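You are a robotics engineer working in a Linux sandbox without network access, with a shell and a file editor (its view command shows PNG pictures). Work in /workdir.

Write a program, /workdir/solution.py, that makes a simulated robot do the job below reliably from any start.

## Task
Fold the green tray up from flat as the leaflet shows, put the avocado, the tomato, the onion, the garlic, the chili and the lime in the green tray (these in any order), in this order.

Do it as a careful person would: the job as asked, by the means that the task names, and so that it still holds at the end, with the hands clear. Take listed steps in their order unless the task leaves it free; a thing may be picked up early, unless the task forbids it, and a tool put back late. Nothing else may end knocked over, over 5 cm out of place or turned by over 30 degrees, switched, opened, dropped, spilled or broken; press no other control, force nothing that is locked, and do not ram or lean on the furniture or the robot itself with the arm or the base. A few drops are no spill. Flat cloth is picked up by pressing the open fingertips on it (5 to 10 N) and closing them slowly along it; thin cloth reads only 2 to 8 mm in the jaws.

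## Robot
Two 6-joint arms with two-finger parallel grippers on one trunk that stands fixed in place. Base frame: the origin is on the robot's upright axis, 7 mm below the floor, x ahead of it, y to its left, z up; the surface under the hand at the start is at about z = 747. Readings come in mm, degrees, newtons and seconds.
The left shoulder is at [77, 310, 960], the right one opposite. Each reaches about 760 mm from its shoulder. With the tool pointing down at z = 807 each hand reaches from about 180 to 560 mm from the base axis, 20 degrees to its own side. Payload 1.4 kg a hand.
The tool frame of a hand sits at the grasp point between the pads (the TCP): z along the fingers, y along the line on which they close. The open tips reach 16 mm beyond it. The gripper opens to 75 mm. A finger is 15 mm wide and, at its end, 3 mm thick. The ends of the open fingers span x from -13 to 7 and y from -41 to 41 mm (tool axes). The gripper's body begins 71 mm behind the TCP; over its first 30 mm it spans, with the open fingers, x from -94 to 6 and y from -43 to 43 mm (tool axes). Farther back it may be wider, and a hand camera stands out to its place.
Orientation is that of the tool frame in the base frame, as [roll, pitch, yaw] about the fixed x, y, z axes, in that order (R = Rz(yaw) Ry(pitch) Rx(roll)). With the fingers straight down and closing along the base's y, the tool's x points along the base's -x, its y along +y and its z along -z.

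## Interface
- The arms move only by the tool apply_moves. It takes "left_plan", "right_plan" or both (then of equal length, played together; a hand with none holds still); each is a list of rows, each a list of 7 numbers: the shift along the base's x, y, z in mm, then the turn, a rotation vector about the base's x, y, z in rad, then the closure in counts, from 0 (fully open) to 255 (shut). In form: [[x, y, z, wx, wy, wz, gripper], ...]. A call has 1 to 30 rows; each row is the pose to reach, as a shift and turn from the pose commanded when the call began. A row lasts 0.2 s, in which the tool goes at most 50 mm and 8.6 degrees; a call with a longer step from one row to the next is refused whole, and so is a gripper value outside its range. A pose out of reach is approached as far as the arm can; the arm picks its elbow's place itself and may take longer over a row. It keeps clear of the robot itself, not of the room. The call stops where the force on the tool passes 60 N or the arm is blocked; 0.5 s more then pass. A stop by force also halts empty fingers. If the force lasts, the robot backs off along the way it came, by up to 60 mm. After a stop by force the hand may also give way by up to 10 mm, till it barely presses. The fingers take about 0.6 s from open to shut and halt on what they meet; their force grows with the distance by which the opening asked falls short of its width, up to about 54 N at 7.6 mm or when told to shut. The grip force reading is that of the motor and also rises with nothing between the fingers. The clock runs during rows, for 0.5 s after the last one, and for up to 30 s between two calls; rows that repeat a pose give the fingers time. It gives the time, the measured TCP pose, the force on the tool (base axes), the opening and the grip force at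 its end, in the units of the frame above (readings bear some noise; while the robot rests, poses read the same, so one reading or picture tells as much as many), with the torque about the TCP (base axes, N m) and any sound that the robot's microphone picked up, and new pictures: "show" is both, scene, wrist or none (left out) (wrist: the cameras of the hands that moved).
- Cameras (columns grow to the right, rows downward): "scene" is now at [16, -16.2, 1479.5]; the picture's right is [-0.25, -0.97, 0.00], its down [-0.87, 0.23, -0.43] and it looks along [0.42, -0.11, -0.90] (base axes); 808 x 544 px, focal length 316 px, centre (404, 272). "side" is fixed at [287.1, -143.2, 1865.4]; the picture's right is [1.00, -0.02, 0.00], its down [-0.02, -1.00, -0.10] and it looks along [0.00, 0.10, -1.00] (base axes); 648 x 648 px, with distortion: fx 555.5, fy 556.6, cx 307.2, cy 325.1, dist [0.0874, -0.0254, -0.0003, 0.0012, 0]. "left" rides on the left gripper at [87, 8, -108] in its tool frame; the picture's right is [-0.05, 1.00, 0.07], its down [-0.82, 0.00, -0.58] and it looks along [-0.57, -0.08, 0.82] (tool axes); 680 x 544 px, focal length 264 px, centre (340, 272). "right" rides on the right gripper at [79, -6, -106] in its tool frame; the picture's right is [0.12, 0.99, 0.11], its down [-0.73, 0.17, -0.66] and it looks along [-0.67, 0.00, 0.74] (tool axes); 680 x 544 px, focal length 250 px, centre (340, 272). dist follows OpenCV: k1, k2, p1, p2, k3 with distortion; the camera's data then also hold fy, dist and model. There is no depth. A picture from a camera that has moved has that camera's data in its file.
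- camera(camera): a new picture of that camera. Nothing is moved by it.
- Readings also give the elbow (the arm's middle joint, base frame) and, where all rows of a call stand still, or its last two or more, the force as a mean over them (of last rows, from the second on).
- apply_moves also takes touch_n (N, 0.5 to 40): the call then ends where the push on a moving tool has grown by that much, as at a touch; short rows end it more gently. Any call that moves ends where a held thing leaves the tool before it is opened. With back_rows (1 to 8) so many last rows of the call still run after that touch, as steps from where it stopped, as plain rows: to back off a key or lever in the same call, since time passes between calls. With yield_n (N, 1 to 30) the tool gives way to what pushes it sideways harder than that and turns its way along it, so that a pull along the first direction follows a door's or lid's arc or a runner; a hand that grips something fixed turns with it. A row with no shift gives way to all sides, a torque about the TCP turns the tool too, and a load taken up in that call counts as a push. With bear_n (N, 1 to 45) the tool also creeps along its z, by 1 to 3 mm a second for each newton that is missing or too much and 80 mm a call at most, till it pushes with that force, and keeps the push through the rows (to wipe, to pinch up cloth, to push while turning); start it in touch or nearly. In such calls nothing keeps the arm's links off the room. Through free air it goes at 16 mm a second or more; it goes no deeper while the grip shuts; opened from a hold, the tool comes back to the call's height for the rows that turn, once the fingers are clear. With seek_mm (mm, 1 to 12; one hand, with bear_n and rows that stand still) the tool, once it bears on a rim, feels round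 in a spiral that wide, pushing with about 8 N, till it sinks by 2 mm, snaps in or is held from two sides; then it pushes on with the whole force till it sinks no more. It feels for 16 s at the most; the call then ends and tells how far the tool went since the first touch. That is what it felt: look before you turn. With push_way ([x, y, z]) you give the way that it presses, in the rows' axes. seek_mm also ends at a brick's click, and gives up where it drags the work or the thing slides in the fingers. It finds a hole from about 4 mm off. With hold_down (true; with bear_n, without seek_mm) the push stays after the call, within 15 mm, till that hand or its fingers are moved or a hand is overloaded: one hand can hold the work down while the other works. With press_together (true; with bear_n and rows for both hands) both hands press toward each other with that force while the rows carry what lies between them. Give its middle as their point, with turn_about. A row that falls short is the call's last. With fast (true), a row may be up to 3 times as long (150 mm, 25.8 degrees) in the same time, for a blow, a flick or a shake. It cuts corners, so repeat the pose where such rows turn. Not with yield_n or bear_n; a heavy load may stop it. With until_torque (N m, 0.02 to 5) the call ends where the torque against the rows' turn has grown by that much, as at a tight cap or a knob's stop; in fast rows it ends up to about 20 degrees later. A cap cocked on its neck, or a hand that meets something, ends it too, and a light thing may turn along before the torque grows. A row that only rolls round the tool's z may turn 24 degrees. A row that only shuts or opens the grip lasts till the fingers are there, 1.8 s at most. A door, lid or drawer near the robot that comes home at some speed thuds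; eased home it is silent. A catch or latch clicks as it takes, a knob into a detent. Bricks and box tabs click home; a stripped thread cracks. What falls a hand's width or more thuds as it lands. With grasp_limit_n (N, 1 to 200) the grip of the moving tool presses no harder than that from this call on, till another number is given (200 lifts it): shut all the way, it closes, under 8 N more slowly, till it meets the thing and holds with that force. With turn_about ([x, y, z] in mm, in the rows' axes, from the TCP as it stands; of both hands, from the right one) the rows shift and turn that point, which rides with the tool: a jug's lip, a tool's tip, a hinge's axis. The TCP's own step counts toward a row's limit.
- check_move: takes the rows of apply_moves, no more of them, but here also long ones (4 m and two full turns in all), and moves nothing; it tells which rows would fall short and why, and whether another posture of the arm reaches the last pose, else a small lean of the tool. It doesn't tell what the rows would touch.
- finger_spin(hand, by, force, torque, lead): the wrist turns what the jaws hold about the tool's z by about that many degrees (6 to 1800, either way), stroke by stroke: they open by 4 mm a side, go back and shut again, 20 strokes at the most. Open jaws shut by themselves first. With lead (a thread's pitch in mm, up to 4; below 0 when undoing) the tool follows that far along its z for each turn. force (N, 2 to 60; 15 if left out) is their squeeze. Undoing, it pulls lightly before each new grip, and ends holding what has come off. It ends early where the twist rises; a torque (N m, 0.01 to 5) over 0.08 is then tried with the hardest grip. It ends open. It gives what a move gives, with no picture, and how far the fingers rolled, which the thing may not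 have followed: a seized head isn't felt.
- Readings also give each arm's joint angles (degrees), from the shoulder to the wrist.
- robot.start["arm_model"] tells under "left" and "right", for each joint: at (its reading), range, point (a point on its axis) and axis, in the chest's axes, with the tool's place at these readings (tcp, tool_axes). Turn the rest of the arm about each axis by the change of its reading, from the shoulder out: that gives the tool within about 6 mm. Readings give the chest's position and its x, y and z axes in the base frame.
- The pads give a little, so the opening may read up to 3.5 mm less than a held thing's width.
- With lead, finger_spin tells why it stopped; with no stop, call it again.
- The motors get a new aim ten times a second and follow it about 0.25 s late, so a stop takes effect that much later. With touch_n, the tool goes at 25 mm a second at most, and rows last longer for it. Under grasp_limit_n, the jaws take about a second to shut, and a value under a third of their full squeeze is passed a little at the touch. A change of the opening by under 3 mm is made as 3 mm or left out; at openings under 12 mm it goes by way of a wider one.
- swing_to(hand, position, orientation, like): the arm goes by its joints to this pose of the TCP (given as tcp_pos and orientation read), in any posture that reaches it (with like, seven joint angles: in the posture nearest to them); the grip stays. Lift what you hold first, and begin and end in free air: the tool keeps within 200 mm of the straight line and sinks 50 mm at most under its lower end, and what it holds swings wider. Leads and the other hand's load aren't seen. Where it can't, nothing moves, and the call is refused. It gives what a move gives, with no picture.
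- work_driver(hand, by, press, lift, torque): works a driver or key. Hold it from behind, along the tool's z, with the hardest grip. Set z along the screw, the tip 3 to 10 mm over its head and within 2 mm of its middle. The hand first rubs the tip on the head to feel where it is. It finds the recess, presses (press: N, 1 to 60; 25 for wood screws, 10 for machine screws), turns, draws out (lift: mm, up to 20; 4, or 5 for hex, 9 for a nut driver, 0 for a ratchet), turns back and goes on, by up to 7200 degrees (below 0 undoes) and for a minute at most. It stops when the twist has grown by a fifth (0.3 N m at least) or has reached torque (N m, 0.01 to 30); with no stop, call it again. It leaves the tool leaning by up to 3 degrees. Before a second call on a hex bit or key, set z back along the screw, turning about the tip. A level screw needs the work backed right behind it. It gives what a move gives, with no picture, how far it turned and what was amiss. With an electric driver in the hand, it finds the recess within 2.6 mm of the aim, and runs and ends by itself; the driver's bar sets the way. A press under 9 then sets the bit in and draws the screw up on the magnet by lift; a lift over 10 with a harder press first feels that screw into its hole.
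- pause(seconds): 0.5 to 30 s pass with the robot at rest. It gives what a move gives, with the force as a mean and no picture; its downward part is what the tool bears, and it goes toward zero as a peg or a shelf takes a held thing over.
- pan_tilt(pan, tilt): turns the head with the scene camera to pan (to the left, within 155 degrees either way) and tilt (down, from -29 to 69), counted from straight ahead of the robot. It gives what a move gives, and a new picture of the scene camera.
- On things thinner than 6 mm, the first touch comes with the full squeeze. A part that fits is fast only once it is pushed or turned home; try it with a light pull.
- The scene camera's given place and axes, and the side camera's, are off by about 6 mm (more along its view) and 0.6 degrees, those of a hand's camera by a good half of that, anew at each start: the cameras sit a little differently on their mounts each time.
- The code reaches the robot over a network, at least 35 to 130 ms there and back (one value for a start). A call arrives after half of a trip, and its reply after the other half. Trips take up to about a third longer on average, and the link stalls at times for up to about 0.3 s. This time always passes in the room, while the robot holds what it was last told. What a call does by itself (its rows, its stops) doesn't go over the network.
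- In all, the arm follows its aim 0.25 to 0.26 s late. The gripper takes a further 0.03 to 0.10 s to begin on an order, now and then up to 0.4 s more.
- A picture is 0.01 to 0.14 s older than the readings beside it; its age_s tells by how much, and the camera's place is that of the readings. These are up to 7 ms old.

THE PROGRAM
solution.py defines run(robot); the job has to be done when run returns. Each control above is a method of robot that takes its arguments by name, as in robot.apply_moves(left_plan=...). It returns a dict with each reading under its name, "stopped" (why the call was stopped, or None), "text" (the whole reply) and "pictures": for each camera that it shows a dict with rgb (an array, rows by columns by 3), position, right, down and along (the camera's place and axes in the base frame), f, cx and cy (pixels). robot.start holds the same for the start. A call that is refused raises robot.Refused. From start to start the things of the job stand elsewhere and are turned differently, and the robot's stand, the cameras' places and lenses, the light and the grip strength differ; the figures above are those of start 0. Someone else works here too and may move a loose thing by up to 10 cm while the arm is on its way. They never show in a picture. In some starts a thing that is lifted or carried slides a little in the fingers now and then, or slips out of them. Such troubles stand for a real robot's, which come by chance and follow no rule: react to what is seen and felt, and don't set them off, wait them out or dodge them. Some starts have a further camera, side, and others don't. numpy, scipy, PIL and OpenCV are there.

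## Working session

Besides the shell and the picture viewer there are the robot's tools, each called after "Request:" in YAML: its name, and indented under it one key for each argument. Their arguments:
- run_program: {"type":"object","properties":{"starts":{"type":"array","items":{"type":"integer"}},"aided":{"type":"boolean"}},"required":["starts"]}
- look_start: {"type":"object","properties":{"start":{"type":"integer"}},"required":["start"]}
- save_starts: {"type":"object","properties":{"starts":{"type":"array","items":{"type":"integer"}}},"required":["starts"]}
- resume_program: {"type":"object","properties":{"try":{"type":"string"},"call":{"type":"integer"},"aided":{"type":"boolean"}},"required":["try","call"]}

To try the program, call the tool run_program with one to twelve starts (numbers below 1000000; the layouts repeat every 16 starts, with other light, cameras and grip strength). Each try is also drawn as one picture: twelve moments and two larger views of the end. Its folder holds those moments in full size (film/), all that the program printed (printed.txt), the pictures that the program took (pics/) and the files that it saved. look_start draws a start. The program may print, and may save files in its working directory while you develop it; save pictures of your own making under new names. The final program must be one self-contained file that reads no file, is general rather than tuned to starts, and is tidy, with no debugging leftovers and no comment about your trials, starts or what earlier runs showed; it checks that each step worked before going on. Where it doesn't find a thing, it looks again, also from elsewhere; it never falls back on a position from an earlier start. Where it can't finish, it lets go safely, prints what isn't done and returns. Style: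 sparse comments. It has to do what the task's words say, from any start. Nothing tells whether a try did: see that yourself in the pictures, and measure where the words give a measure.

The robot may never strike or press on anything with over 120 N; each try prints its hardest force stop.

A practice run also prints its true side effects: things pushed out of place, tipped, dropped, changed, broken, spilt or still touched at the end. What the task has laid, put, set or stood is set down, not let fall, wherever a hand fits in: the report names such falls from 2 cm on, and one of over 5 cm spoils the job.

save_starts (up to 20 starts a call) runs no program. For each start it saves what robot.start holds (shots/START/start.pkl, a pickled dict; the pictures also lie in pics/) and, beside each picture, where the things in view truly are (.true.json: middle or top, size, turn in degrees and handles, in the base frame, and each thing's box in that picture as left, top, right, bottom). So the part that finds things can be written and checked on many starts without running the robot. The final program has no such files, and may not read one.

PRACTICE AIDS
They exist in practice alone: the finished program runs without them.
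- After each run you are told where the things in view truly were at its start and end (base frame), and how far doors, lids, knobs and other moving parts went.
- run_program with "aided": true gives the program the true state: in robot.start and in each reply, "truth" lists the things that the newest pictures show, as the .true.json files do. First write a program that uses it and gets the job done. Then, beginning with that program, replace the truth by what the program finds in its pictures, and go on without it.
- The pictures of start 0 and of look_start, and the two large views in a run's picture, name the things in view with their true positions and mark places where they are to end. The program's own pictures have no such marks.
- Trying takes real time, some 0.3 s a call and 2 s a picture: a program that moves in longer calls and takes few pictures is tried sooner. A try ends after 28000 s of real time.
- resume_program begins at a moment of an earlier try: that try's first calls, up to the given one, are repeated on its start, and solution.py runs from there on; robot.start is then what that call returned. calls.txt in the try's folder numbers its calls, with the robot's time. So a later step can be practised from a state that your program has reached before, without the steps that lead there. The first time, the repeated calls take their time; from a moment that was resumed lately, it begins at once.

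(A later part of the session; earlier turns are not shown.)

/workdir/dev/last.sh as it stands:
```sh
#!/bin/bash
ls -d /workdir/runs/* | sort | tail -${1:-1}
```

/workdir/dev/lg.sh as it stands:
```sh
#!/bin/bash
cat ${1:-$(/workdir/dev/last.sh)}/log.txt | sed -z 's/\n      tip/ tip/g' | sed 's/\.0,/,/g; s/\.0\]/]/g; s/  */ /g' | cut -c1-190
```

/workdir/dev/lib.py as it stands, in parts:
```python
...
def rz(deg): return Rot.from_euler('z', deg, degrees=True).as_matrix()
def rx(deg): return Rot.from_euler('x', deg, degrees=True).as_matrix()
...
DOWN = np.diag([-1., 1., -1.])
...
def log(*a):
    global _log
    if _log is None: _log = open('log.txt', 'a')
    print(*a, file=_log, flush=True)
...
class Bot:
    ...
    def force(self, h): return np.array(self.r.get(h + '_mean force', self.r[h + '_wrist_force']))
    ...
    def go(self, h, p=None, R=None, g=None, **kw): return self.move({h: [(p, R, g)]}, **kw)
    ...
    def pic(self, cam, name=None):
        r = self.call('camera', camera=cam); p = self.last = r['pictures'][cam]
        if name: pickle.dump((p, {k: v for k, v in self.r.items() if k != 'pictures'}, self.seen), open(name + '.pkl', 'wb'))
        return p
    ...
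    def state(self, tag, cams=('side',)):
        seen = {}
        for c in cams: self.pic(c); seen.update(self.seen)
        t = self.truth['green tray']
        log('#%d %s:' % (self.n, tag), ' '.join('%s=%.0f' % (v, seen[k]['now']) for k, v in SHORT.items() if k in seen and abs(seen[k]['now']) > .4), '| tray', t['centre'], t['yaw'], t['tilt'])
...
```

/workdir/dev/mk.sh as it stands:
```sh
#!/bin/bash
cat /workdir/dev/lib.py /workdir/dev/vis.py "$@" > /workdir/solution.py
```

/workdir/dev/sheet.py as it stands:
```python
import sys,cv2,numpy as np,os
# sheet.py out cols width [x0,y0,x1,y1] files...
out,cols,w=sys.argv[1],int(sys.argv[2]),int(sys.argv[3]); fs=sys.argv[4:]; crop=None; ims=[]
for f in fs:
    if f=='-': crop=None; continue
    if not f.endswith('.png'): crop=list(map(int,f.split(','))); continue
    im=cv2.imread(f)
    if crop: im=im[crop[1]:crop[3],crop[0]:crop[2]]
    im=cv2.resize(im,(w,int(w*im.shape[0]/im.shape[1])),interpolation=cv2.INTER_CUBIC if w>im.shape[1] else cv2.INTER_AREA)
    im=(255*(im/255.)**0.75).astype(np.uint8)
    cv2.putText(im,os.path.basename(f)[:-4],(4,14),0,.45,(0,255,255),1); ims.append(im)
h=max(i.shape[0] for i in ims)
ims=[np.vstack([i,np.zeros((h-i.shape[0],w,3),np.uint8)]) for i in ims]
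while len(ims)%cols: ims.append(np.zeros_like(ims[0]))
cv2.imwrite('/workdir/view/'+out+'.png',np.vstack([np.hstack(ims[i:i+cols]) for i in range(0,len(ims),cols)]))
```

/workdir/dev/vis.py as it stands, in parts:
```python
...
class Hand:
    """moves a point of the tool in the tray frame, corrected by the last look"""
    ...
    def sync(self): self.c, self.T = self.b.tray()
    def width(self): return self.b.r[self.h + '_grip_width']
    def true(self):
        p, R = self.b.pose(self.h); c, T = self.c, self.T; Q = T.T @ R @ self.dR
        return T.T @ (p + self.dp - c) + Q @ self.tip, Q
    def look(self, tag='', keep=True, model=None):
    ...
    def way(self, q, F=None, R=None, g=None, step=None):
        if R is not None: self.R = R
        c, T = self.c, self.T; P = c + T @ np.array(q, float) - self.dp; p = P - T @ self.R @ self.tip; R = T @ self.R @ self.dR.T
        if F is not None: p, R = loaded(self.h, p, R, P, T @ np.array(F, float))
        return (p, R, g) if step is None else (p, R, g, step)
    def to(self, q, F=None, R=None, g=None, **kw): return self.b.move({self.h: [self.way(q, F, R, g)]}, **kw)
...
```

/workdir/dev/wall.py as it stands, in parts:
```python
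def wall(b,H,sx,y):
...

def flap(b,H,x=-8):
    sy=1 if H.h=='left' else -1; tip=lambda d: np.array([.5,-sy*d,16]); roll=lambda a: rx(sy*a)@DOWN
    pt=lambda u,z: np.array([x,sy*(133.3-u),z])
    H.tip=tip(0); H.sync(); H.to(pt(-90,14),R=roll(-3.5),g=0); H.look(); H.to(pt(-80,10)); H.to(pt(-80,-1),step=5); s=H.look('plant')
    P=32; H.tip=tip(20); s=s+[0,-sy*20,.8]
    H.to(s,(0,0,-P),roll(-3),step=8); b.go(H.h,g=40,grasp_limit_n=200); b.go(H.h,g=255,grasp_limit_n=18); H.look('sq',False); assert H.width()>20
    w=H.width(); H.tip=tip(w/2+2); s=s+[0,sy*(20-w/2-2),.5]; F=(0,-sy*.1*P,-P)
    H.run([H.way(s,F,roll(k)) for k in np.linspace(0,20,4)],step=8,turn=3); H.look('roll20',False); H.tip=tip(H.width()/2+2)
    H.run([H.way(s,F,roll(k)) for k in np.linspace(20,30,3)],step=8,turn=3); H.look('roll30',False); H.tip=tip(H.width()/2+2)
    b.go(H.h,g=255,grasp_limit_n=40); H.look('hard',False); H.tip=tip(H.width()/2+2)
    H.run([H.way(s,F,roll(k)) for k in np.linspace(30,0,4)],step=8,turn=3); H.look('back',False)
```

```bash
cd /workdir; dev/lg.sh; tail -n 1 $(dev/last.sh)/calls.txt
```

```text
#6 plant w75: B=70 rf=72 rb=69 Ri=0 | tray [380, 0, 748] -84.0 0 tip [ -7.5 -213.3 8. ] tilt [0.6 2.2] 68 F [-0.1 -0.5 19. ]
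#10 sq w64: B=70 rf=72 rb=69 Ri=0 | tray [380, 1, 748] -84.0 0 tip [ -6.9 -196.5 6.5] tilt [-0.6 1.4] 74 F [ 1.3 2.2 35.9]
#12 roll20 w57: B=73 rf=72 rb=75 Rt=11 Ri=12 | tray [380, 1, 748] -84.0 0 tip [ -9.8 -192.1 -10.1] tilt [ 0.7 -21.3] 5 F [-1.7 -3.6 33.2]
#14 roll30 w45: B=81 rf=72 rb=75 Rt=11 Ri=24 | tray [380, 1, 748] -84.0 0 tip [ -9.5 -188.1 2.9] tilt [ 0.6 -32.5] 12 F [ -8.4 -10.2 33.2]
#16 hard w42: B=82 rf=72 rb=72 Rt=1 Ri=35 | tray [380, 1, 748] -84.0 0 tip [ -7.9 -194. -7.9] tilt [ 1.7 -31.7] 49 F [-3.5 -6.6 32.8]
#18 back w40: B=70 rf=72 rb=68 Rt=-2 Ri=9 | tray [380, 1, 748] -84.0 0 tip [ -4.8 -194.4 1.6] tilt [-0. -3.5] 12 F [ 3.2 -7.1 42.1]
#19 x: B=70 rf=72 rb=68 Rt=-2 Ri=9 | tray [380, 1, 748] -84.0 0
156 213.9 s camera
```

```bash
cd /workdir; python3 - <<'EOF'
s=open('/workdir/dev/wall.py').read()
s=s[:s.index('def flap')]+'''def flap(b,H,x=0):
    sy=1 if H.h=='left' else -1; tip=lambda d: np.array([.5,-sy*d,16]); roll=lambda a: rx(sy*a)@DOWN
    pt=lambda u,z: np.array([x,sy*(133.3-u),z]); fo=lambda u,z: (0,-sy*u,z)
    H.tip=tip(-18); H.sync(); H.to(pt(-122,30),R=roll(-8),g=133,grasp_limit_n=200); H.look(); H.to(pt(-117,8)); H.to(pt(-117,-2),step=5); z=H.look('plant')[2]
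    H.run([H.way(pt(-110,z),fo(7,0),step=8),H.way(pt(-110,z+8),fo(7,0),step=2),H.way(pt(-106,22),fo(6,2),step=4),H.way(pt(-98,35),fo(5,1),step=4)]); H.look('lift',False)
    H.run([H.way(pt(-80,35),fo(4,0),roll(0)),H.way(pt(-78,10),fo(3,0))],step=8); H.look('in',False)
    H.tip=tip(0); H.to(pt(-59,10),g=255); H.look('grip',False); assert H.width()>1
    def arc(a):
        t=np.radians(a); g=max(90,a+20); m=np.radians((a+g)/2); f=(.43*a+5.7)*21/53
        return H.way(pt(-53*np.cos(t)-7*np.cos(m)-4*np.cos(np.radians(g)),1.5+53*np.sin(t)+7*np.sin(m)+4),fo(f*np.sin(t),f*np.cos(t)),roll(g-90))
    for a in (30,60,90,105):
        H.run([arc(k) for k in (a-15,a-7,a)],step=8); H.look('arc %d'%a,False)
    H.run([H.way(pt(-17,62),None,roll(5)),H.way(pt(-35,54),None,roll(0))],step=10); b.go(H.h,g=150); H.look('open',False)
    H.to(pt(-35,115)); H.look('above',False)
'''
open('/workdir/dev/wall.py','w').write(s)
EOF
cat > dev/e20.py <<'EOF'
def run(robot):
    b=Bot(robot); b.pic('side'); R=Hand(b,'right'); L=Hand(b,'left')
    L.to([-4,70,3],R=rx(-22)@rz(-90)@DOWN,step=5); L.to([-4,70,3],(0,-4,-34)); L.look('hold',False)
    flap(b,R); b.state('x',['left'])
EOF
dev/mk.sh dev/wall.py dev/e20.py; python3 dev/dry.py 0
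```

```text
dry ok; []
```

Request:
resume_program:
  try: "034_start0"
  call: 137
  aided: true

```text
start 0: the program ran to its end; ended at 220 s after 29 calls; force stops 1, the hardest at 65 N; side effects: kit tray is still touched; picture: runs/036_start0/film.png
truly, at the start (base frame, mm): green tray middle [370.0, -15.0, 748.0], turned -85.0 degrees; avocado middle [597.0, 242.0, 775.0], turned 74.0 degrees; green tray inside top [374.0, -14.0, 750.0], turned -85.0 degrees; tomato middle [350.0, -342.0, 767.0], turned -90.0 degrees; onion middle [455.0, -477.0, 772.0], turned -125.0 degrees; garlic middle [223.0, -307.0, 768.0], turned -151.0 degrees; chili middle [387.0, 342.0, 758.0], turned -102.0 degrees; lime middle [492.0, 311.0, 770.0], turned 25.0 degrees; green tray right front ear middle [272.0, -192.0, 748.0], turned to 0.0 degrees (shut 90.0, open 0.0); green tray right outer wall middle [383.0, -174.0, 748.0], turned to 0.0 degrees (shut 90.0, open 0.0); green tray right wall top middle [385.0, -204.0, 748.0], turned to 0.0 degrees (shut 90.0, open 0.0); green tray front wall middle [257.0, -24.0, 748.0], turned to 0.0 degrees (shut 90.0, open 0.0); green tray right inner wall middle [388.0, -233.0, 748.0], turned to 0.0 degrees (shut 90.0, open 0.0); green tray left inner wall middle [352.0, 204.0, 748.0], turned to 0.0 degrees (shut 90.0, open 0.0); green tray right back ear middle [495.0, -174.0, 748.0], turned to 0.0 degrees (shut 90.0, open 0.0); green tray left wall top middle [354.0, 175.0, 748.0], turned to 0.0 degrees (shut 90.0, open 0.0)
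truly, at the end (base frame, mm): green tray middle [380.0, 0.0, 748.0], turned -84.0 degrees; avocado middle [597.0, 242.0, 775.0], turned 74.0 degrees; green tray inside top [384.0, 1.0, 750.0], turned -84.0 degrees; tomato middle [350.0, -342.0, 767.0], turned -90.0 degrees; onion middle [455.0, -477.0, 772.0], turned -125.0 degrees; garlic middle [223.0, -307.0, 768.0], turned -151.0 degrees; chili middle [387.0, 342.0, 758.0], turned -102.0 degrees; lime middle [492.0, 311.0, 770.0], turned 25.0 degrees; green tray left outer wall middle [364.0, 160.0, 748.0], turned to 0.0 degrees (shut 90.0, open 0.0); green tray right back ear middle [455.0, -137.0, 785.0], turned to 68.8 degrees (shut 90.0, open 0.0); green tray left wall top middle [361.0, 189.0, 748.0], turned to -0.0 degrees (shut 90.0, open 0.0); green tray right front ear middle [331.0, -147.0, 787.0], turned to 72.3 degrees (shut 90.0, open 0.0); green tray back wall middle [475.0, 10.0, 773.0], turned to 69.8 degrees (shut 90.0, open 0.0); green tray right outer wall middle [396.0, -159.0, 749.0], turned to 0.8 degrees (shut 90.0, open 0.0); green tray right wall top middle [398.0, -188.0, 749.0], turned to -0.0 degrees (shut 90.0, open 0.0); green tray left back ear middle [458.0, 178.0, 772.0], turned to -0.2 degrees (shut 90.0, open 0.0)
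truly, parts that move: green tray right front ear turns from 90 (shut) to 0 (open) degrees: 0 at the start, 0 to 72.4 on the way, 72.3 at the end; green tray right outer wall turns from 90 (shut) to 0 (open) degrees: 0 at the start, -0.1 to 7.1 on the way, 0.8 at the end; green tray right wall top turns from 90 (shut) to 0 (open) degrees: 0 at the start, -0.1 to 8.1 on the way, -0 at the end; green tray front wall turns from 90 (shut) to 0 (open) degrees: 0 at the start, 0 to 65.3 on the way, 65.3 at the end; green tray right inner wall turns from 90 (shut) to 0 (open) degrees: 0 at the start, -0.7 to 13.6 on the way, -0.7 at the end; green tray left inner wall turns from 90 (shut) to 0 (open) degrees: 0 at the start, 0 to 0 on the way, 0 at the end; green tray right back ear turns from 90 (shut) to 0 (open) degrees: 0 at the start, 0 to 68.8 on the way, 68.8 at the end; green tray left wall top turns from 90 (shut) to 0 (open) degrees: 0 at the start, 0 to 0 on the way, -0 at the end
```

```bash
cd /workdir; dev/lg.sh; tail -n 1 $(dev/last.sh)/calls.txt
```

```text
resumed /workdir/runs/035_start0/state.pk
#4 hold w0: B=70 rf=72 rb=69 Ri=0 | tray [380, 0, 748] -84.0 0 tip [ 1.5 66. -12.4] tilt [-22.2 3.8] 99 F [ 1.6 -0.9 52.9]
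#9 plant w36: B=70 rf=72 rb=69 Ri=0 | tray [380, 0, 748] -84.0 0 tip [ -0.6 -251.5 3.4] tilt [-0.7 7.3] 81 F [-1.5 -0. 12.1]
#11 lift w37: B=70 rf=72 rb=69 Ro=7 Rt=8 Ri=7 | tray [380, 0, 748] -84.0 0 tip [ 0.1 -238.8 32.8] tilt [-0.1 6. ] 13 F [ 0.9 -7.1 0.3]
#13 in w37: B=70 rf=72 rb=69 Rt=5 Ri=6 | tray [380, 0, 748] -84.0 0 tip [ 0.3 -242.4 14.1] tilt [-0.1 -7.7] 13 F [ 0.2 -13.1 3.5]
#15 grip w16: B=70 rf=72 rb=69 Rt=3 Ri=14 | tray [380, 0, 748] -84.0 0 tip [ 0.9 -228.3 12.8] tilt [ 2. -9.3] 12 F [ 2.6 -14.4 14.4]
#17 arc 30 w0: B=70 rf=72 rb=69 Ro=1 Ri=-1 | tray [380, 0, 748] -84.0 0 tip [ -0.7 -166.8 40.2] tilt [2.9 3.4] 16 F [ 3.4 0.2 -0.4]
#19 arc 60 w0: B=70 rf=72 rb=69 Ro=1 Ri=-1 | tray [380, 0, 748] -84.0 0 tip [ 3.1 -125.8 64.4] tilt [2.3 8.7] 35 F [ 0.1 -0.6 -0.2]
#21 arc 90 w0: F=65 B=70 rf=72 rb=69 Ro=1 | tray [380, 0, 748] -84.0 0 tip [ 14.6 -62.3 53.5] tilt [ 0. -5.5] 27 F [-2.5 -1.9 0. ]
 #22 the right forearm leant on something, up to 12 N
#23 arc 105 w0: F=65 B=70 rb=69 Ro=1 | tray [380, 0, 748] -84.0 0 tip [ 27.5 -39.1 29. ] tilt [ -4.5 -17.5] 47 F [-1.7 -5.1 2.1]
 #24 the right forearm leant on something, up to 11 N | stopped in row 2 (left hand): the force on the tool passed its limit at 65 N (the readings are from after the stop) (forearm on the ot
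#26 open w31: F=65 B=70 rb=69 Ro=1 | tray [380, 0, 748] -84.0 0 tip [ 29.5 -38.2 29.1] tilt [ -4.8 -16.2] 44 F [-1.8 -2.4 0.2]
#28 above w31: B=70 rf=72 rb=69 Ro=1 | tray [380, 0, 748] -84.0 0 tip [ 12.7 -166.4 114.8] tilt [0.6 1.9] 52 F [ 3.5 1.2 -0.7]
#29 x: B=70 rf=72 rb=69 Ro=1 | tray [380, 0, 748] -84.0 0
166 220.0 s camera
```

```bash
cd /workdir; python3 - <<'EOF'
s=open('/workdir/dev/wall.py').read()
s=s.replace("H.way(pt(-98,35),fo(5,1),step=4)]); H.look('lift',False)","H.way(pt(-102,35),fo(5,1),step=5),H.way(pt(-92,52),fo(5,1),step=6),H.way(pt(-77,65),fo(4,0),step=6),H.way(pt(-62,66),fo(4,0),step=6)]); H.look('lift',False)")
s=s.replace("H.run([H.way(pt(-80,35),fo(4,0),roll(0)),H.way(pt(-78,10),fo(3,0))],step=8); H.look('in',False)","H.to(pt(-64,52),fo(4,0),step=6); H.tip=tip(-7); H.to(pt(-66,48),fo(4,0),roll(0),g=205); H.to(pt(-66,16),fo(4,0),step=8); H.look('in',False)")
s=s.replace("H.to(pt(-59,10),g=255)","H.to(pt(-59,16),g=255)").replace("g=max(90,a+20)","g=max(90,a+10)").replace("-4*np.cos(np.radians(g)),1.5+53*np.sin(t)+7*np.sin(m)+4)","-7*np.cos(np.radians(g)),1.5+53*np.sin(t)+7*np.sin(m)+6)").replace("H.look('arc %d'%a,False)","H.look('arc %d'%a,False); assert H.width()>1").replace("(30,60,90,105)","(30,60,90,100)")
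open('/workdir/dev/wall.py','w').write(s)
EOF
sed -i 's/(0,-4,-34)/(0,-4,-20)/' dev/e20.py
dev/mk.sh dev/wall.py dev/e20.py; python3 dev/dry.py 0
```

```text
dry ok; []
```

Request:
resume_program:
  try: "034_start0"
  call: 137
  aided: true

```text
start 0: the program crashed; ended at 210 s after 17 calls; force stops 0; side effects: kit tray is still touched; picture: runs/037_start0/film.png
truly, at the start (base frame, mm): green tray middle [370.0, -15.0, 748.0], turned -85.0 degrees; avocado middle [597.0, 242.0, 775.0], turned 74.0 degrees; green tray inside top [374.0, -14.0, 750.0], turned -85.0 degrees; tomato middle [350.0, -342.0, 767.0], turned -90.0 degrees; onion middle [455.0, -477.0, 772.0], turned -125.0 degrees; garlic middle [223.0, -307.0, 768.0], turned -151.0 degrees; chili middle [387.0, 342.0, 758.0], turned -102.0 degrees; lime middle [492.0, 311.0, 770.0], turned 25.0 degrees; green tray right front ear middle [272.0, -192.0, 748.0], turned to 0.0 degrees (shut 90.0, open 0.0); green tray right outer wall middle [383.0, -174.0, 748.0], turned to 0.0 degrees (shut 90.0, open 0.0); green tray right wall top middle [385.0, -204.0, 748.0], turned to 0.0 degrees (shut 90.0, open 0.0); green tray front wall middle [257.0, -24.0, 748.0], turned to 0.0 degrees (shut 90.0, open 0.0); green tray right inner wall middle [388.0, -233.0, 748.0], turned to 0.0 degrees (shut 90.0, open 0.0); green tray left inner wall middle [352.0, 204.0, 748.0], turned to 0.0 degrees (shut 90.0, open 0.0); green tray right back ear middle [495.0, -174.0, 748.0], turned to 0.0 degrees (shut 90.0, open 0.0); green tray left wall top middle [354.0, 175.0, 748.0], turned to 0.0 degrees (shut 90.0, open 0.0)
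truly, at the end (base frame, mm): green tray middle [380.0, 0.0, 748.0], turned -84.0 degrees; avocado middle [597.0, 242.0, 775.0], turned 74.0 degrees; green tray inside top [384.0, 1.0, 750.0], turned -84.0 degrees; tomato middle [350.0, -342.0, 767.0], turned -90.0 degrees; onion middle [455.0, -477.0, 772.0], turned -125.0 degrees; garlic middle [223.0, -307.0, 768.0], turned -151.0 degrees; chili middle [387.0, 342.0, 758.0], turned -102.0 degrees; lime middle [492.0, 311.0, 770.0], turned 25.0 degrees; green tray right wall top middle [398.0, -188.0, 750.0], turned to 24.9 degrees (shut 90.0, open 0.0); green tray right inner wall middle [401.0, -215.0, 762.0], turned to -1.3 degrees (shut 90.0, open 0.0); green tray right outer wall middle [396.0, -159.0, 749.0], turned to 0.2 degrees (shut 90.0, open 0.0); green tray right back ear middle [455.0, -137.0, 785.0], turned to 69.1 degrees (shut 90.0, open 0.0); green tray left outer wall middle [364.0, 160.0, 748.0], turned to 0.0 degrees (shut 90.0, open 0.0); green tray right front ear middle [331.0, -147.0, 787.0], turned to 72.3 degrees (shut 90.0, open 0.0); green tray left wall top middle [361.0, 189.0, 748.0], turned to -0.0 degrees (shut 90.0, open 0.0); green tray back wall middle [475.0, 10.0, 773.0], turned to 69.8 degrees (shut 90.0, open 0.0)
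truly, parts that move: green tray right front ear turns from 90 (shut) to 0 (open) degrees: 0 at the start, 0 to 72.4 on the way, 72.3 at the end; green tray right outer wall turns from 90 (shut) to 0 (open) degrees: 0 at the start, 0 to 0.2 on the way, 0.2 at the end; green tray right wall top turns from 90 (shut) to 0 (open) degrees: 0 at the start, -0.1 to 24.9 on the way, 24.9 at the end; green tray front wall turns from 90 (shut) to 0 (open) degrees: 0 at the start, 0 to 0 on the way, 0 at the end; green tray right inner wall turns from 90 (shut) to 0 (open) degrees: 0 at the start, -1.3 to 0.5 on the way, -1.3 at the end; green tray left inner wall turns from 90 (shut) to 0 (open) degrees: 0 at the start, 0 to 0 on the way, 0 at the end; green tray right back ear turns from 90 (shut) to 0 (open) degrees: 0 at the start, 0 to 70 on the way, 69.1 at the end; green tray left wall top turns from 90 (shut) to 0 (open) degrees: 0 at the start, 0 to 0 on the way, -0 at the end
Traceback (most recent call last):
  File "solution.py", line 320, in run
    flap(b,R); b.state('x',['left'])
    ~~~~^^^^^
  File "solution.py", line 309, in flap
    H.tip=tip(0); H.to(pt(-59,16),g=255); H.look('grip',False); assert H.width()>1
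                                                                       ^^^^^^^^^^^
AssertionError
```

```bash
cd /workdir; dev/lg.sh; tail -n 1 $(dev/last.sh)/calls.txt
```

```text
resumed /workdir/runs/036_start0/state.pk
#4 hold w0: B=70 rf=72 rb=69 Ri=0 | tray [380, 0, 748] -84.0 0 tip [ 4.8 67. -10. ] tilt [-22.2 4.6] 102 F [ 3.2 -2.8 34.9]
#9 plant w36: B=70 rf=72 rb=69 Ri=0 | tray [380, 0, 748] -84.0 0 tip [ -0.4 -251.9 3.5] tilt [-0.4 7. ] 76 F [-1.1 0.1 12.7]
#11 lift w36: B=70 rf=72 rb=69 Rt=25 Ri=-1 | tray [380, 0, 748] -84.0 0 tip [ -1.4 -188.8 67. ] tilt [ 0.2 10.2] 23 F [-2.1 -0.4 0.8]
#15 in w15: B=70 rf=72 rb=70 Rt=25 Ri=-1 | tray [380, 0, 748] -84.0 0 tip [ 1.1 -186.1 15.2] tilt [-0.1 2.8] 13 F [ 0. -0.5 0.8]
#17 grip w0: B=70 rf=72 rb=69 Rt=25 Ri=-1 | tray [380, 0, 748] -84.0 0 tip [ 1.2 -185. 11.6] tilt [2.4 1.3] 13 F [-0.2 0.2 0.2]
154 210.2 s camera
```

```bash
cd /workdir; python3 - <<'EOF'
s=open('/workdir/dev/wall.py').read()
s=s.replace("H.way(pt(-92,52),fo(5,1),step=6),H.way(pt(-77,65),fo(4,0),step=6),H.way(pt(-62,66),fo(4,0),step=6)","H.way(pt(-92,48),fo(5,1),step=6),H.way(pt(-80,52),fo(3,0),step=6),H.way(pt(-68,46),fo(3,0),step=6)")
s=s.replace("H.to(pt(-64,52),fo(4,0),step=6); H.tip=tip(-7); H.to(pt(-66,48),fo(4,0),roll(0),g=205); H.to(pt(-66,16),fo(4,0),step=8)","H.tip=tip(-7); H.to(pt(-68,38),fo(3,0),roll(0),g=205); H.to(pt(-66,16),fo(3,0),step=8)").replace("f=(.43*a+5.7)*21/53","f=5")
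open('/workdir/dev/wall.py','w').write(s)
EOF
dev/mk.sh dev/wall.py dev/e20.py; python3 dev/dry.py 0
```

```text
dry ok; []
```

Request:
resume_program:
  try: "034_start0"
  call: 137
  aided: true

```text
start 0: the program crashed; ended at 210 s after 18 calls; force stops 0; side effects: kit tray is still touched; picture: runs/038_start0/film.png
truly, at the start (base frame, mm): green tray middle [370.0, -15.0, 748.0], turned -85.0 degrees; avocado middle [597.0, 242.0, 775.0], turned 74.0 degrees; green tray inside top [374.0, -14.0, 750.0], turned -85.0 degrees; tomato middle [350.0, -342.0, 767.0], turned -90.0 degrees; onion middle [455.0, -477.0, 772.0], turned -125.0 degrees; garlic middle [223.0, -307.0, 768.0], turned -151.0 degrees; chili middle [387.0, 342.0, 758.0], turned -102.0 degrees; lime middle [492.0, 311.0, 770.0], turned 25.0 degrees; green tray right front ear middle [272.0, -192.0, 748.0], turned to 0.0 degrees (shut 90.0, open 0.0); green tray right outer wall middle [383.0, -174.0, 748.0], turned to 0.0 degrees (shut 90.0, open 0.0); green tray right wall top middle [385.0, -204.0, 748.0], turned to 0.0 degrees (shut 90.0, open 0.0); green tray front wall middle [257.0, -24.0, 748.0], turned to 0.0 degrees (shut 90.0, open 0.0); green tray right inner wall middle [388.0, -233.0, 748.0], turned to 0.0 degrees (shut 90.0, open 0.0); green tray left inner wall middle [352.0, 204.0, 748.0], turned to 0.0 degrees (shut 90.0, open 0.0); green tray right back ear middle [495.0, -174.0, 748.0], turned to 0.0 degrees (shut 90.0, open 0.0); green tray left wall top middle [354.0, 175.0, 748.0], turned to 0.0 degrees (shut 90.0, open 0.0)
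truly, at the end (base frame, mm): green tray middle [380.0, 1.0, 748.0], turned -84.0 degrees; avocado middle [597.0, 242.0, 775.0], turned 74.0 degrees; green tray inside top [384.0, 1.0, 750.0], turned -84.0 degrees; tomato middle [350.0, -342.0, 767.0], turned -90.0 degrees; onion middle [455.0, -477.0, 772.0], turned -125.0 degrees; garlic middle [223.0, -307.0, 768.0], turned -151.0 degrees; chili middle [387.0, 342.0, 758.0], turned -102.0 degrees; lime middle [492.0, 311.0, 770.0], turned 25.0 degrees; green tray right wall top middle [398.0, -188.0, 749.0], turned to 12.1 degrees (shut 90.0, open 0.0); green tray right outer wall middle [396.0, -159.0, 748.0], turned to 0.0 degrees (shut 90.0, open 0.0); green tray right inner wall middle [401.0, -216.0, 757.0], turned to 4.4 degrees (shut 90.0, open 0.0); green tray right back ear middle [455.0, -137.0, 785.0], turned to 68.8 degrees (shut 90.0, open 0.0); green tray right front ear middle [331.0, -147.0, 787.0], turned to 72.3 degrees (shut 90.0, open 0.0); green tray left outer wall middle [364.0, 160.0, 749.0], turned to 0.3 degrees (shut 90.0, open 0.0); green tray left wall top middle [361.0, 190.0, 749.0], turned to -0.0 degrees (shut 90.0, open 0.0); green tray back wall middle [475.0, 10.0, 773.0], turned to 69.8 degrees (shut 90.0, open 0.0)
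truly, parts that move: green tray right front ear turns from 90 (shut) to 0 (open) degrees: 0 at the start, 0 to 72.4 on the way, 72.3 at the end; green tray right outer wall turns from 90 (shut) to 0 (open) degrees: 0 at the start, -0.1 to 0.1 on the way, 0 at the end; green tray right wall top turns from 90 (shut) to 0 (open) degrees: 0 at the start, -0.1 to 32.6 on the way, 12.1 at the end; green tray front wall turns from 90 (shut) to 0 (open) degrees: 0 at the start, 0 to 0 on the way, 0 at the end; green tray right inner wall turns from 90 (shut) to 0 (open) degrees: 0 at the start, 0 to 18.3 on the way, 4.4 at the end; green tray left inner wall turns from 90 (shut) to 0 (open) degrees: 0 at the start, 0 to 0 on the way, 0 at the end; green tray right back ear turns from 90 (shut) to 0 (open) degrees: 0 at the start, 0 to 68.8 on the way, 68.8 at the end; green tray left wall top turns from 90 (shut) to 0 (open) degrees: 0 at the start, 0 to 0 on the way, -0 at the end
Traceback (most recent call last):
  File "solution.py", line 320, in run
    flap(b,R); b.state('x',['left'])
    ~~~~^^^^^
  File "solution.py", line 314, in flap
    H.run([arc(k) for k in (a-15,a-7,a)],step=8); H.look('arc %d'%a,False); assert H.width()>1
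                                                                                   ^^^^^^^^^^^
AssertionError
```

```bash
cd /workdir; dev/lg.sh; tail -n 1 $(dev/last.sh)/calls.txt
```

```text
resumed /workdir/runs/037_start0/state.pk
#4 hold w0: B=70 rf=72 rb=69 Ri=0 | tray [380, 0, 748] -84.0 0 tip [ 5.1 67.9 -9.3] tilt [-22.2 4.8] 101 F [ 3.2 -2.8 34.9]
#9 plant w36: B=70 rf=72 rb=69 Ri=0 | tray [380, 0, 748] -84.0 0 tip [ -0.3 -251. 3.2] tilt [-0.8 7.4] 80 F [-0.6 0.8 14.1]
#11 lift w37: B=70 rf=72 rb=69 Rt=33 Ri=18 | tray [380, 0, 748] -84.0 0 tip [ 1. -219.9 44.7] tilt [2.3 3.5] 13 F [ -0.7 -10.9 6.6]
#14 in w16: B=70 rf=72 rb=69 Rt=12 Ri=6 | tray [380, 0, 748] -84.0 0 tip [ 0.6 -234.7 16.1] tilt [ 1.9 -9.3] 11 F [ 2.9 -15.2 5.7]
#16 grip w11: B=70 rf=72 rb=69 Rt=10 Ri=10 | tray [380, 0, 748] -84.0 0 tip [ 1. -230.2 16.9] tilt [ 1.8 -9.8] 14 F [ 4. -11.2 10.7]
#18 arc 30 w0: B=70 rf=72 rb=69 Rt=12 Ri=4 | tray [380, 1, 748] -84.0 0 tip [ 0.8 -173.1 39.1] tilt [2.8 2.5] 15 F [-0.4 -0.5 -1.4]
155 209.8 s camera
```

```bash
cd /workdir; python3 - <<'EOF'
s=open('/workdir/dev/wall.py').read()
s=s[:s.index('def flap')]+'''def flap(b,H,x=0):
    sy=1 if H.h=='left' else -1; tip=lambda d: np.array([.5,-sy*d,16]); roll=lambda a: rx(sy*a)@DOWN
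    pt=lambda u,z: np.array([x,sy*(133.3-u),z]); fo=lambda u,z: (0,-sy*u,z)
    arc=lambda a,r,d=0: pt(-r*np.cos(np.radians(a)),r*np.sin(np.radians(a))-d)
    H.tip=tip(-18); H.sync(); H.to(pt(-122,30),R=roll(-8),g=133,grasp_limit_n=200); H.look(); H.to(pt(-117,8)); H.to(pt(-117,-2),step=5); z=H.look('plant')[2]
    H.run([H.way(pt(-110,z),fo(7,0),step=8),H.way(pt(-110,z+8),fo(7,0),step=2)]+[H.way(arc(a,110-a/8,-z),fo(5,1),step=5) for a in (12,22,32)]); H.look('lift',False)
    H.run([H.way(arc(22,110),step=8),H.way(arc(14,125),step=8),H.way(pt(-125,6))]); H.look('rest',False)
    H.run([H.way(pt(-106,6),fo(4,0),step=8)]+[H.way(arc(a,106,18),fo(4,1),step=8) for a in (24,36,48,60)]); H.look('60',False)
    H.run([H.way(arc(a,102,20),fo(4,0),step=8) for a in (75,90)]); H.look('90',False)
    for u,z in ((20,80),(35,75)): H.to(pt(u,z),fo(4,0),step=8); H.look('u%d'%u,False)
    H.run([H.way(pt(0,82)),H.way(pt(-45,72)),H.way(pt(-70,80)),H.way(pt(-75,115))],step=15); H.look('above',False)
'''
open('/workdir/dev/wall.py','w').write(s)
EOF
dev/mk.sh dev/wall.py dev/e20.py; python3 dev/dry.py 0
```

```text
dry ok; []
```

Request:
resume_program:
  try: "034_start0"
  call: 137
  aided: true

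```text
start 0: the program ran to its end; ended at 219 s after 24 calls; force stops 0; side effects: kit tray is still touched; picture: runs/039_start0/film.png
truly, at the start (base frame, mm): green tray middle [370.0, -15.0, 748.0], turned -85.0 degrees; avocado middle [597.0, 242.0, 775.0], turned 74.0 degrees; green tray inside top [374.0, -14.0, 750.0], turned -85.0 degrees; tomato middle [350.0, -342.0, 767.0], turned -90.0 degrees; onion middle [455.0, -477.0, 772.0], turned -125.0 degrees; garlic middle [223.0, -307.0, 768.0], turned -151.0 degrees; chili middle [387.0, 342.0, 758.0], turned -102.0 degrees; lime middle [492.0, 311.0, 770.0], turned 25.0 degrees; green tray right front ear middle [272.0, -192.0, 748.0], turned to 0.0 degrees (shut 90.0, open 0.0); green tray right outer wall middle [383.0, -174.0, 748.0], turned to 0.0 degrees (shut 90.0, open 0.0); green tray right wall top middle [385.0, -204.0, 748.0], turned to 0.0 degrees (shut 90.0, open 0.0); green tray front wall middle [257.0, -24.0, 748.0], turned to 0.0 degrees (shut 90.0, open 0.0); green tray right inner wall middle [388.0, -233.0, 748.0], turned to 0.0 degrees (shut 90.0, open 0.0); green tray left inner wall middle [352.0, 204.0, 748.0], turned to 0.0 degrees (shut 90.0, open 0.0); green tray right back ear middle [495.0, -174.0, 748.0], turned to 0.0 degrees (shut 90.0, open 0.0); green tray left wall top middle [354.0, 175.0, 748.0], turned to 0.0 degrees (shut 90.0, open 0.0)
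truly, at the end (base frame, mm): green tray middle [380.0, 0.0, 748.0], turned -84.0 degrees; avocado middle [597.0, 242.0, 775.0], turned 74.0 degrees; green tray inside top [384.0, 1.0, 750.0], turned -84.0 degrees; tomato middle [350.0, -342.0, 767.0], turned -90.0 degrees; onion middle [455.0, -477.0, 772.0], turned -125.0 degrees; garlic middle [223.0, -307.0, 768.0], turned -151.0 degrees; chili middle [387.0, 342.0, 758.0], turned -102.0 degrees; lime middle [492.0, 311.0, 770.0], turned 25.0 degrees; green tray right inner wall middle [398.0, -182.0, 810.0], turned to 3.0 degrees (shut 90.0, open 0.0); green tray left outer wall middle [364.0, 160.0, 748.0], turned to 0.0 degrees (shut 90.0, open 0.0); green tray right wall top middle [397.0, -177.0, 781.0], turned to 44.9 degrees (shut 90.0, open 0.0); green tray left wall top middle [361.0, 189.0, 748.0], turned to -0.0 degrees (shut 90.0, open 0.0); green tray right back ear middle [454.0, -137.0, 785.0], turned to 69.1 degrees (shut 90.0, open 0.0); green tray right outer wall middle [395.0, -154.0, 763.0], turned to 33.4 degrees (shut 90.0, open 0.0); green tray right front ear middle [332.0, -147.0, 786.0], turned to 72.4 degrees (shut 90.0, open 0.0); green tray back wall middle [475.0, 10.0, 773.0], turned to 70.1 degrees (shut 90.0, open 0.0)
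truly, parts that move: green tray right front ear turns from 90 (shut) to 0 (open) degrees: 0 at the start, 0 to 117.7 on the way, 72.4 at the end; green tray right outer wall turns from 90 (shut) to 0 (open) degrees: 0 at the start, 0 to 77.4 on the way, 33.4 at the end; green tray right wall top turns from 90 (shut) to 0 (open) degrees: 0 at the start, -0.2 to 83 on the way, 44.9 at the end; green tray front wall turns from 90 (shut) to 0 (open) degrees: 0 at the start, 0 to 0 on the way, 0 at the end; green tray right inner wall turns from 90 (shut) to 0 (open) degrees: 0 at the start, 0 to 14.5 on the way, 3 at the end; green tray left inner wall turns from 90 (shut) to 0 (open) degrees: 0 at the start, 0 to 0 on the way, 0 at the end; green tray right back ear turns from 90 (shut) to 0 (open) degrees: 0 at the start, 0 to 113 on the way, 69.1 at the end; green tray left wall top turns from 90 (shut) to 0 (open) degrees: 0 at the start, 0 to 0 on the way, -0 at the end
```

```bash
cd /workdir; dev/lg.sh; tail -n 1 $(dev/last.sh)/calls.txt
```

```text
resumed /workdir/runs/038_start0/state.pk
#4 hold w0: B=70 rf=72 rb=69 Ri=0 | tray [380, 0, 748] -84.0 0 tip [ 4.8 67. -10. ] tilt [-22.2 4.6] 102 F [ 3.2 -2.8 34.9]
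#9 plant w36: B=70 rf=72 rb=69 Ri=0 | tray [380, 0, 748] -84.0 0 tip [ -0.7 -251.2 3.5] tilt [-0.6 7.3] 78 F [-0.3 0.1 14.1]
#11 lift w36: B=70 rf=72 rb=69 Ro=15 Rt=15 Ri=14 | tray [380, 0, 748] -84.0 0 tip [ 0.6 -223.9 54.8] tilt [2.7 8.1] 14 F [ 0.1 -7. 0.2]
#13 rest w36: B=70 rf=72 rb=69 Ro=1 | tray [380, 0, 748] -84.0 0 tip [ -0.8 -257.5 4.1] tilt [0.2 8. ] 74 F [-1.2 0.1 1.7]
#15 60 w36: B=70 rf=72 rb=69 Ro=12 Rt=67 Ri=14 | tray [380, 0, 748] -84.0 0 tip [ -1.3 -186.9 73.3] tilt [0.1 8.5] 36 F [-0.4 -2.1 0.6]
#17 90 w36: B=69 rf=87 rb=83 Ro=45 Rt=83 Ri=12 | tray [380, 0, 748] -84.0 0 tip [ -0.7 -134.5 86.1] tilt [-0.7 8.9] 32 F [-1.8 -3.4 0.4]
#19 u20 w36: B=69 rf=104 rb=100 Ro=63 Rt=81 Ri=10 | tray [380, 0, 748] -84.0 0 tip [ 0.4 -107.7 81. ] tilt [-0.3 9.1] 13 F [-3.7 -3.4 1.7]
#21 u35 w36: B=71 rf=118 rb=113 Ro=77 Rt=77 Ri=10 | tray [380, 0, 748] -84.0 0 tip [ 0.4 -92. 76.2] tilt [-0.2 9.2] 13 F [-4. -3.7 2.2]
#23 above w36: B=70 rf=72 rb=69 Ro=33 Rt=45 Ri=3 | tray [380, 0, 748] -84.0 0 tip [ -1.7 -206.5 113.6] tilt [-0.1 8.2] 43 F [ 0. 0.2 -1.1]
#24 x: B=70 rf=72 rb=69 Ro=33 Rt=45 Ri=3 | tray [380, 0, 748] -84.0 0
161 218.7 s camera
```

```bash
cd /workdir; cat >> dev/wall.py <<'EOF'
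def rollover(b,H,x=0):
    sy=1 if H.h=='left' else -1; tip=lambda d: np.array([.5,-sy*d,16]); roll=lambda a: rx(sy*a)@DOWN
    pt=lambda u,z: np.array([x,sy*(133.3-u),z]); fo=lambda u,z: (0,-sy*u,z)
    def way(u,z,w,a,F=(0,0)):
        H.tip=tip(w/2+2); return H.way(pt(u,z),fo(*F),roll(a),255*(1-w/75))
    H.run([way(-70,115,60,-20),way(-65,68,60,-20)])
    H.run([way(-45,68,60,-20),way(-20,76,60,-20,(3,0)),way(10,78,60,-20,(3,0)),way(30,70,60,-20,(4,0))],step=8); H.look('a',False)
    for u,z,w,a in ((36,58,48,-15),(36,50,44,-10),(35,42,42,-5),(31,33,36,0),(25,25,30,0),(15,19,20,0),(9,18,12,0)):
        H.run([way(u,z,w,a,(0,-4))],step=4); b.state('%d,%d'%(u,z),['left','right']); log('      tip',H.true()[0],H.width(),H.T.T@b.force(H.h))
        if b.force(H.h)[2]>35: break
EOF
cat > dev/e21.py <<'EOF'
def run(robot):
    b=Bot(robot); b.pic('side'); R=Hand(b,'right'); L=Hand(b,'left')
    rollover(b,R)
EOF
dev/mk.sh dev/wall.py dev/e21.py; python3 dev/dry.py 0
```

```text
dry ok; []
```

Request:
resume_program:
  try: "039_start0"
  call: 160
  aided: true

```text
start 0: the program ran to its end; ended at 230 s after 19 calls; force stops 0; side effects: kit tray is still touched; kit tray right side is still touched; kit tray right roll is still touched; kit tray right inner is still touched; picture: runs/040_start0/film.png
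truly, at the start (base frame, mm): green tray middle [370.0, -15.0, 748.0], turned -85.0 degrees; avocado middle [597.0, 242.0, 775.0], turned 74.0 degrees; green tray inside top [374.0, -14.0, 750.0], turned -85.0 degrees; tomato middle [350.0, -342.0, 767.0], turned -90.0 degrees; onion middle [455.0, -477.0, 772.0], turned -125.0 degrees; garlic middle [223.0, -307.0, 768.0], turned -151.0 degrees; chili middle [387.0, 342.0, 758.0], turned -102.0 degrees; lime middle [492.0, 311.0, 770.0], turned 25.0 degrees; green tray right front ear middle [272.0, -192.0, 748.0], turned to 0.0 degrees (shut 90.0, open 0.0); green tray right outer wall middle [383.0, -174.0, 748.0], turned to 0.0 degrees (shut 90.0, open 0.0); green tray right wall top middle [385.0, -204.0, 748.0], turned to 0.0 degrees (shut 90.0, open 0.0); green tray front wall middle [257.0, -24.0, 748.0], turned to 0.0 degrees (shut 90.0, open 0.0); green tray right inner wall middle [388.0, -233.0, 748.0], turned to 0.0 degrees (shut 90.0, open 0.0); green tray left inner wall middle [352.0, 204.0, 748.0], turned to 0.0 degrees (shut 90.0, open 0.0); green tray right back ear middle [495.0, -174.0, 748.0], turned to 0.0 degrees (shut 90.0, open 0.0); green tray left wall top middle [354.0, 175.0, 748.0], turned to 0.0 degrees (shut 90.0, open 0.0)
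truly, at the end (base frame, mm): green tray middle [380.0, 1.0, 748.0], turned -84.0 degrees; avocado middle [597.0, 242.0, 775.0], turned 74.0 degrees; green tray inside top [384.0, 1.0, 750.0], turned -84.0 degrees; tomato middle [350.0, -342.0, 767.0], turned -90.0 degrees; onion middle [455.0, -477.0, 772.0], turned -125.0 degrees; garlic middle [223.0, -307.0, 768.0], turned -151.0 degrees; chili middle [387.0, 342.0, 758.0], turned -102.0 degrees; lime middle [492.0, 311.0, 770.0], turned 25.0 degrees; green tray right wall top middle [392.0, -126.0, 802.0], turned to 77.3 degrees (shut 90.0, open 0.0); green tray right inner wall middle [389.0, -97.0, 802.0], turned to 10.0 degrees (shut 90.0, open 0.0); green tray right outer wall middle [393.0, -131.0, 775.0], turned to 92.9 degrees (shut 90.0, open 0.0); green tray right back ear middle [447.0, -103.0, 778.0], turned to 121.5 degrees (shut 90.0, open 0.0); green tray right front ear middle [333.0, -112.0, 777.0], turned to 125.3 degrees (shut 90.0, open 0.0); green tray left outer wall middle [364.0, 160.0, 748.0], turned to 0.0 degrees (shut 90.0, open 0.0); green tray left wall top middle [361.0, 189.0, 748.0], turned to -0.0 degrees (shut 90.0, open 0.0); green tray back wall middle [469.0, 9.0, 775.0], turned to 83.1 degrees (shut 90.0, open 0.0)
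truly, parts that move: green tray right front ear turns from 90 (shut) to 0 (open) degrees: 0 at the start, 0 to 125.3 on the way, 125.3 at the end; green tray right outer wall turns from 90 (shut) to 0 (open) degrees: 0 at the start, 0 to 95.7 on the way, 92.9 at the end; green tray right wall top turns from 90 (shut) to 0 (open) degrees: 0 at the start, -0.2 to 83 on the way, 77.3 at the end; green tray front wall turns from 90 (shut) to 0 (open) degrees: 0 at the start, 0 to 0 on the way, 0 at the end; green tray right inner wall turns from 90 (shut) to 0 (open) degrees: 0 at the start, 0 to 14.5 on the way, 10 at the end; green tray left inner wall turns from 90 (shut) to 0 (open) degrees: 0 at the start, 0 to 0 on the way, 0 at the end; green tray right back ear turns from 90 (shut) to 0 (open) degrees: 0 at the start, 0 to 121.5 on the way, 121.5 at the end; green tray left wall top turns from 90 (shut) to 0 (open) degrees: 0 at the start, 0 to 0 on the way, -0 at the end
```

```bash
cd /workdir; dev/lg.sh; tail -n 1 $(dev/last.sh)/calls.txt; python3 dev/sheet.py a 4 400 $(ls $(dev/last.sh)/pics/*right.png | tail -n 8)
```

```text
#4 a w60: B=70 rf=111 rb=109 Ro=91 Rt=55 Ri=4 | tray [380, 1, 748] -84.0 0 tip [ 0.6 -89.9 79.7] tilt [-4.3 20.9] 39 F [-0.4 -2.4 1.3]
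#7 36,58: B=77 rf=122 rb=119 Ro=96 Rt=65 Ri=7 | tray [380, 1, 748] -84.0 0 tip [ -0.1 -93.2 62.8] 48.0 [-0.1 -0.9 8. ]
#10 36,50: B=80 rf=124 rb=120 Ro=95 Rt=71 Ri=9 | tray [380, 1, 748] -84.0 0 tip [ -0.9 -92.9 58.4] 44.0 [ 0.7 -2.6 13.8]
#13 35,42: B=82 rf=125 rb=121 Ro=94 Rt=74 Ri=10 | tray [380, 1, 748] -84.0 0 tip [ -2.9 -93.8 54.3] 41.0 [ 1.5 -3.4 25.9]
#16 31,33: B=82 rf=125 rb=121 Ro=93 Rt=76 Ri=10 | tray [380, 1, 748] -84.0 0 tip [ -5.2 -96.3 48.9] 36.2 [ 0.9 -3. 30.7]
#19 25,25: B=83 rf=125 rb=122 Ro=93 Rt=77 Ri=10 | tray [380, 1, 748] -84.0 0 tip [ -5.9 -100.7 47. ] 34.0 [ 3.1 -0.8 45. ]
179 230.3 s camera
```

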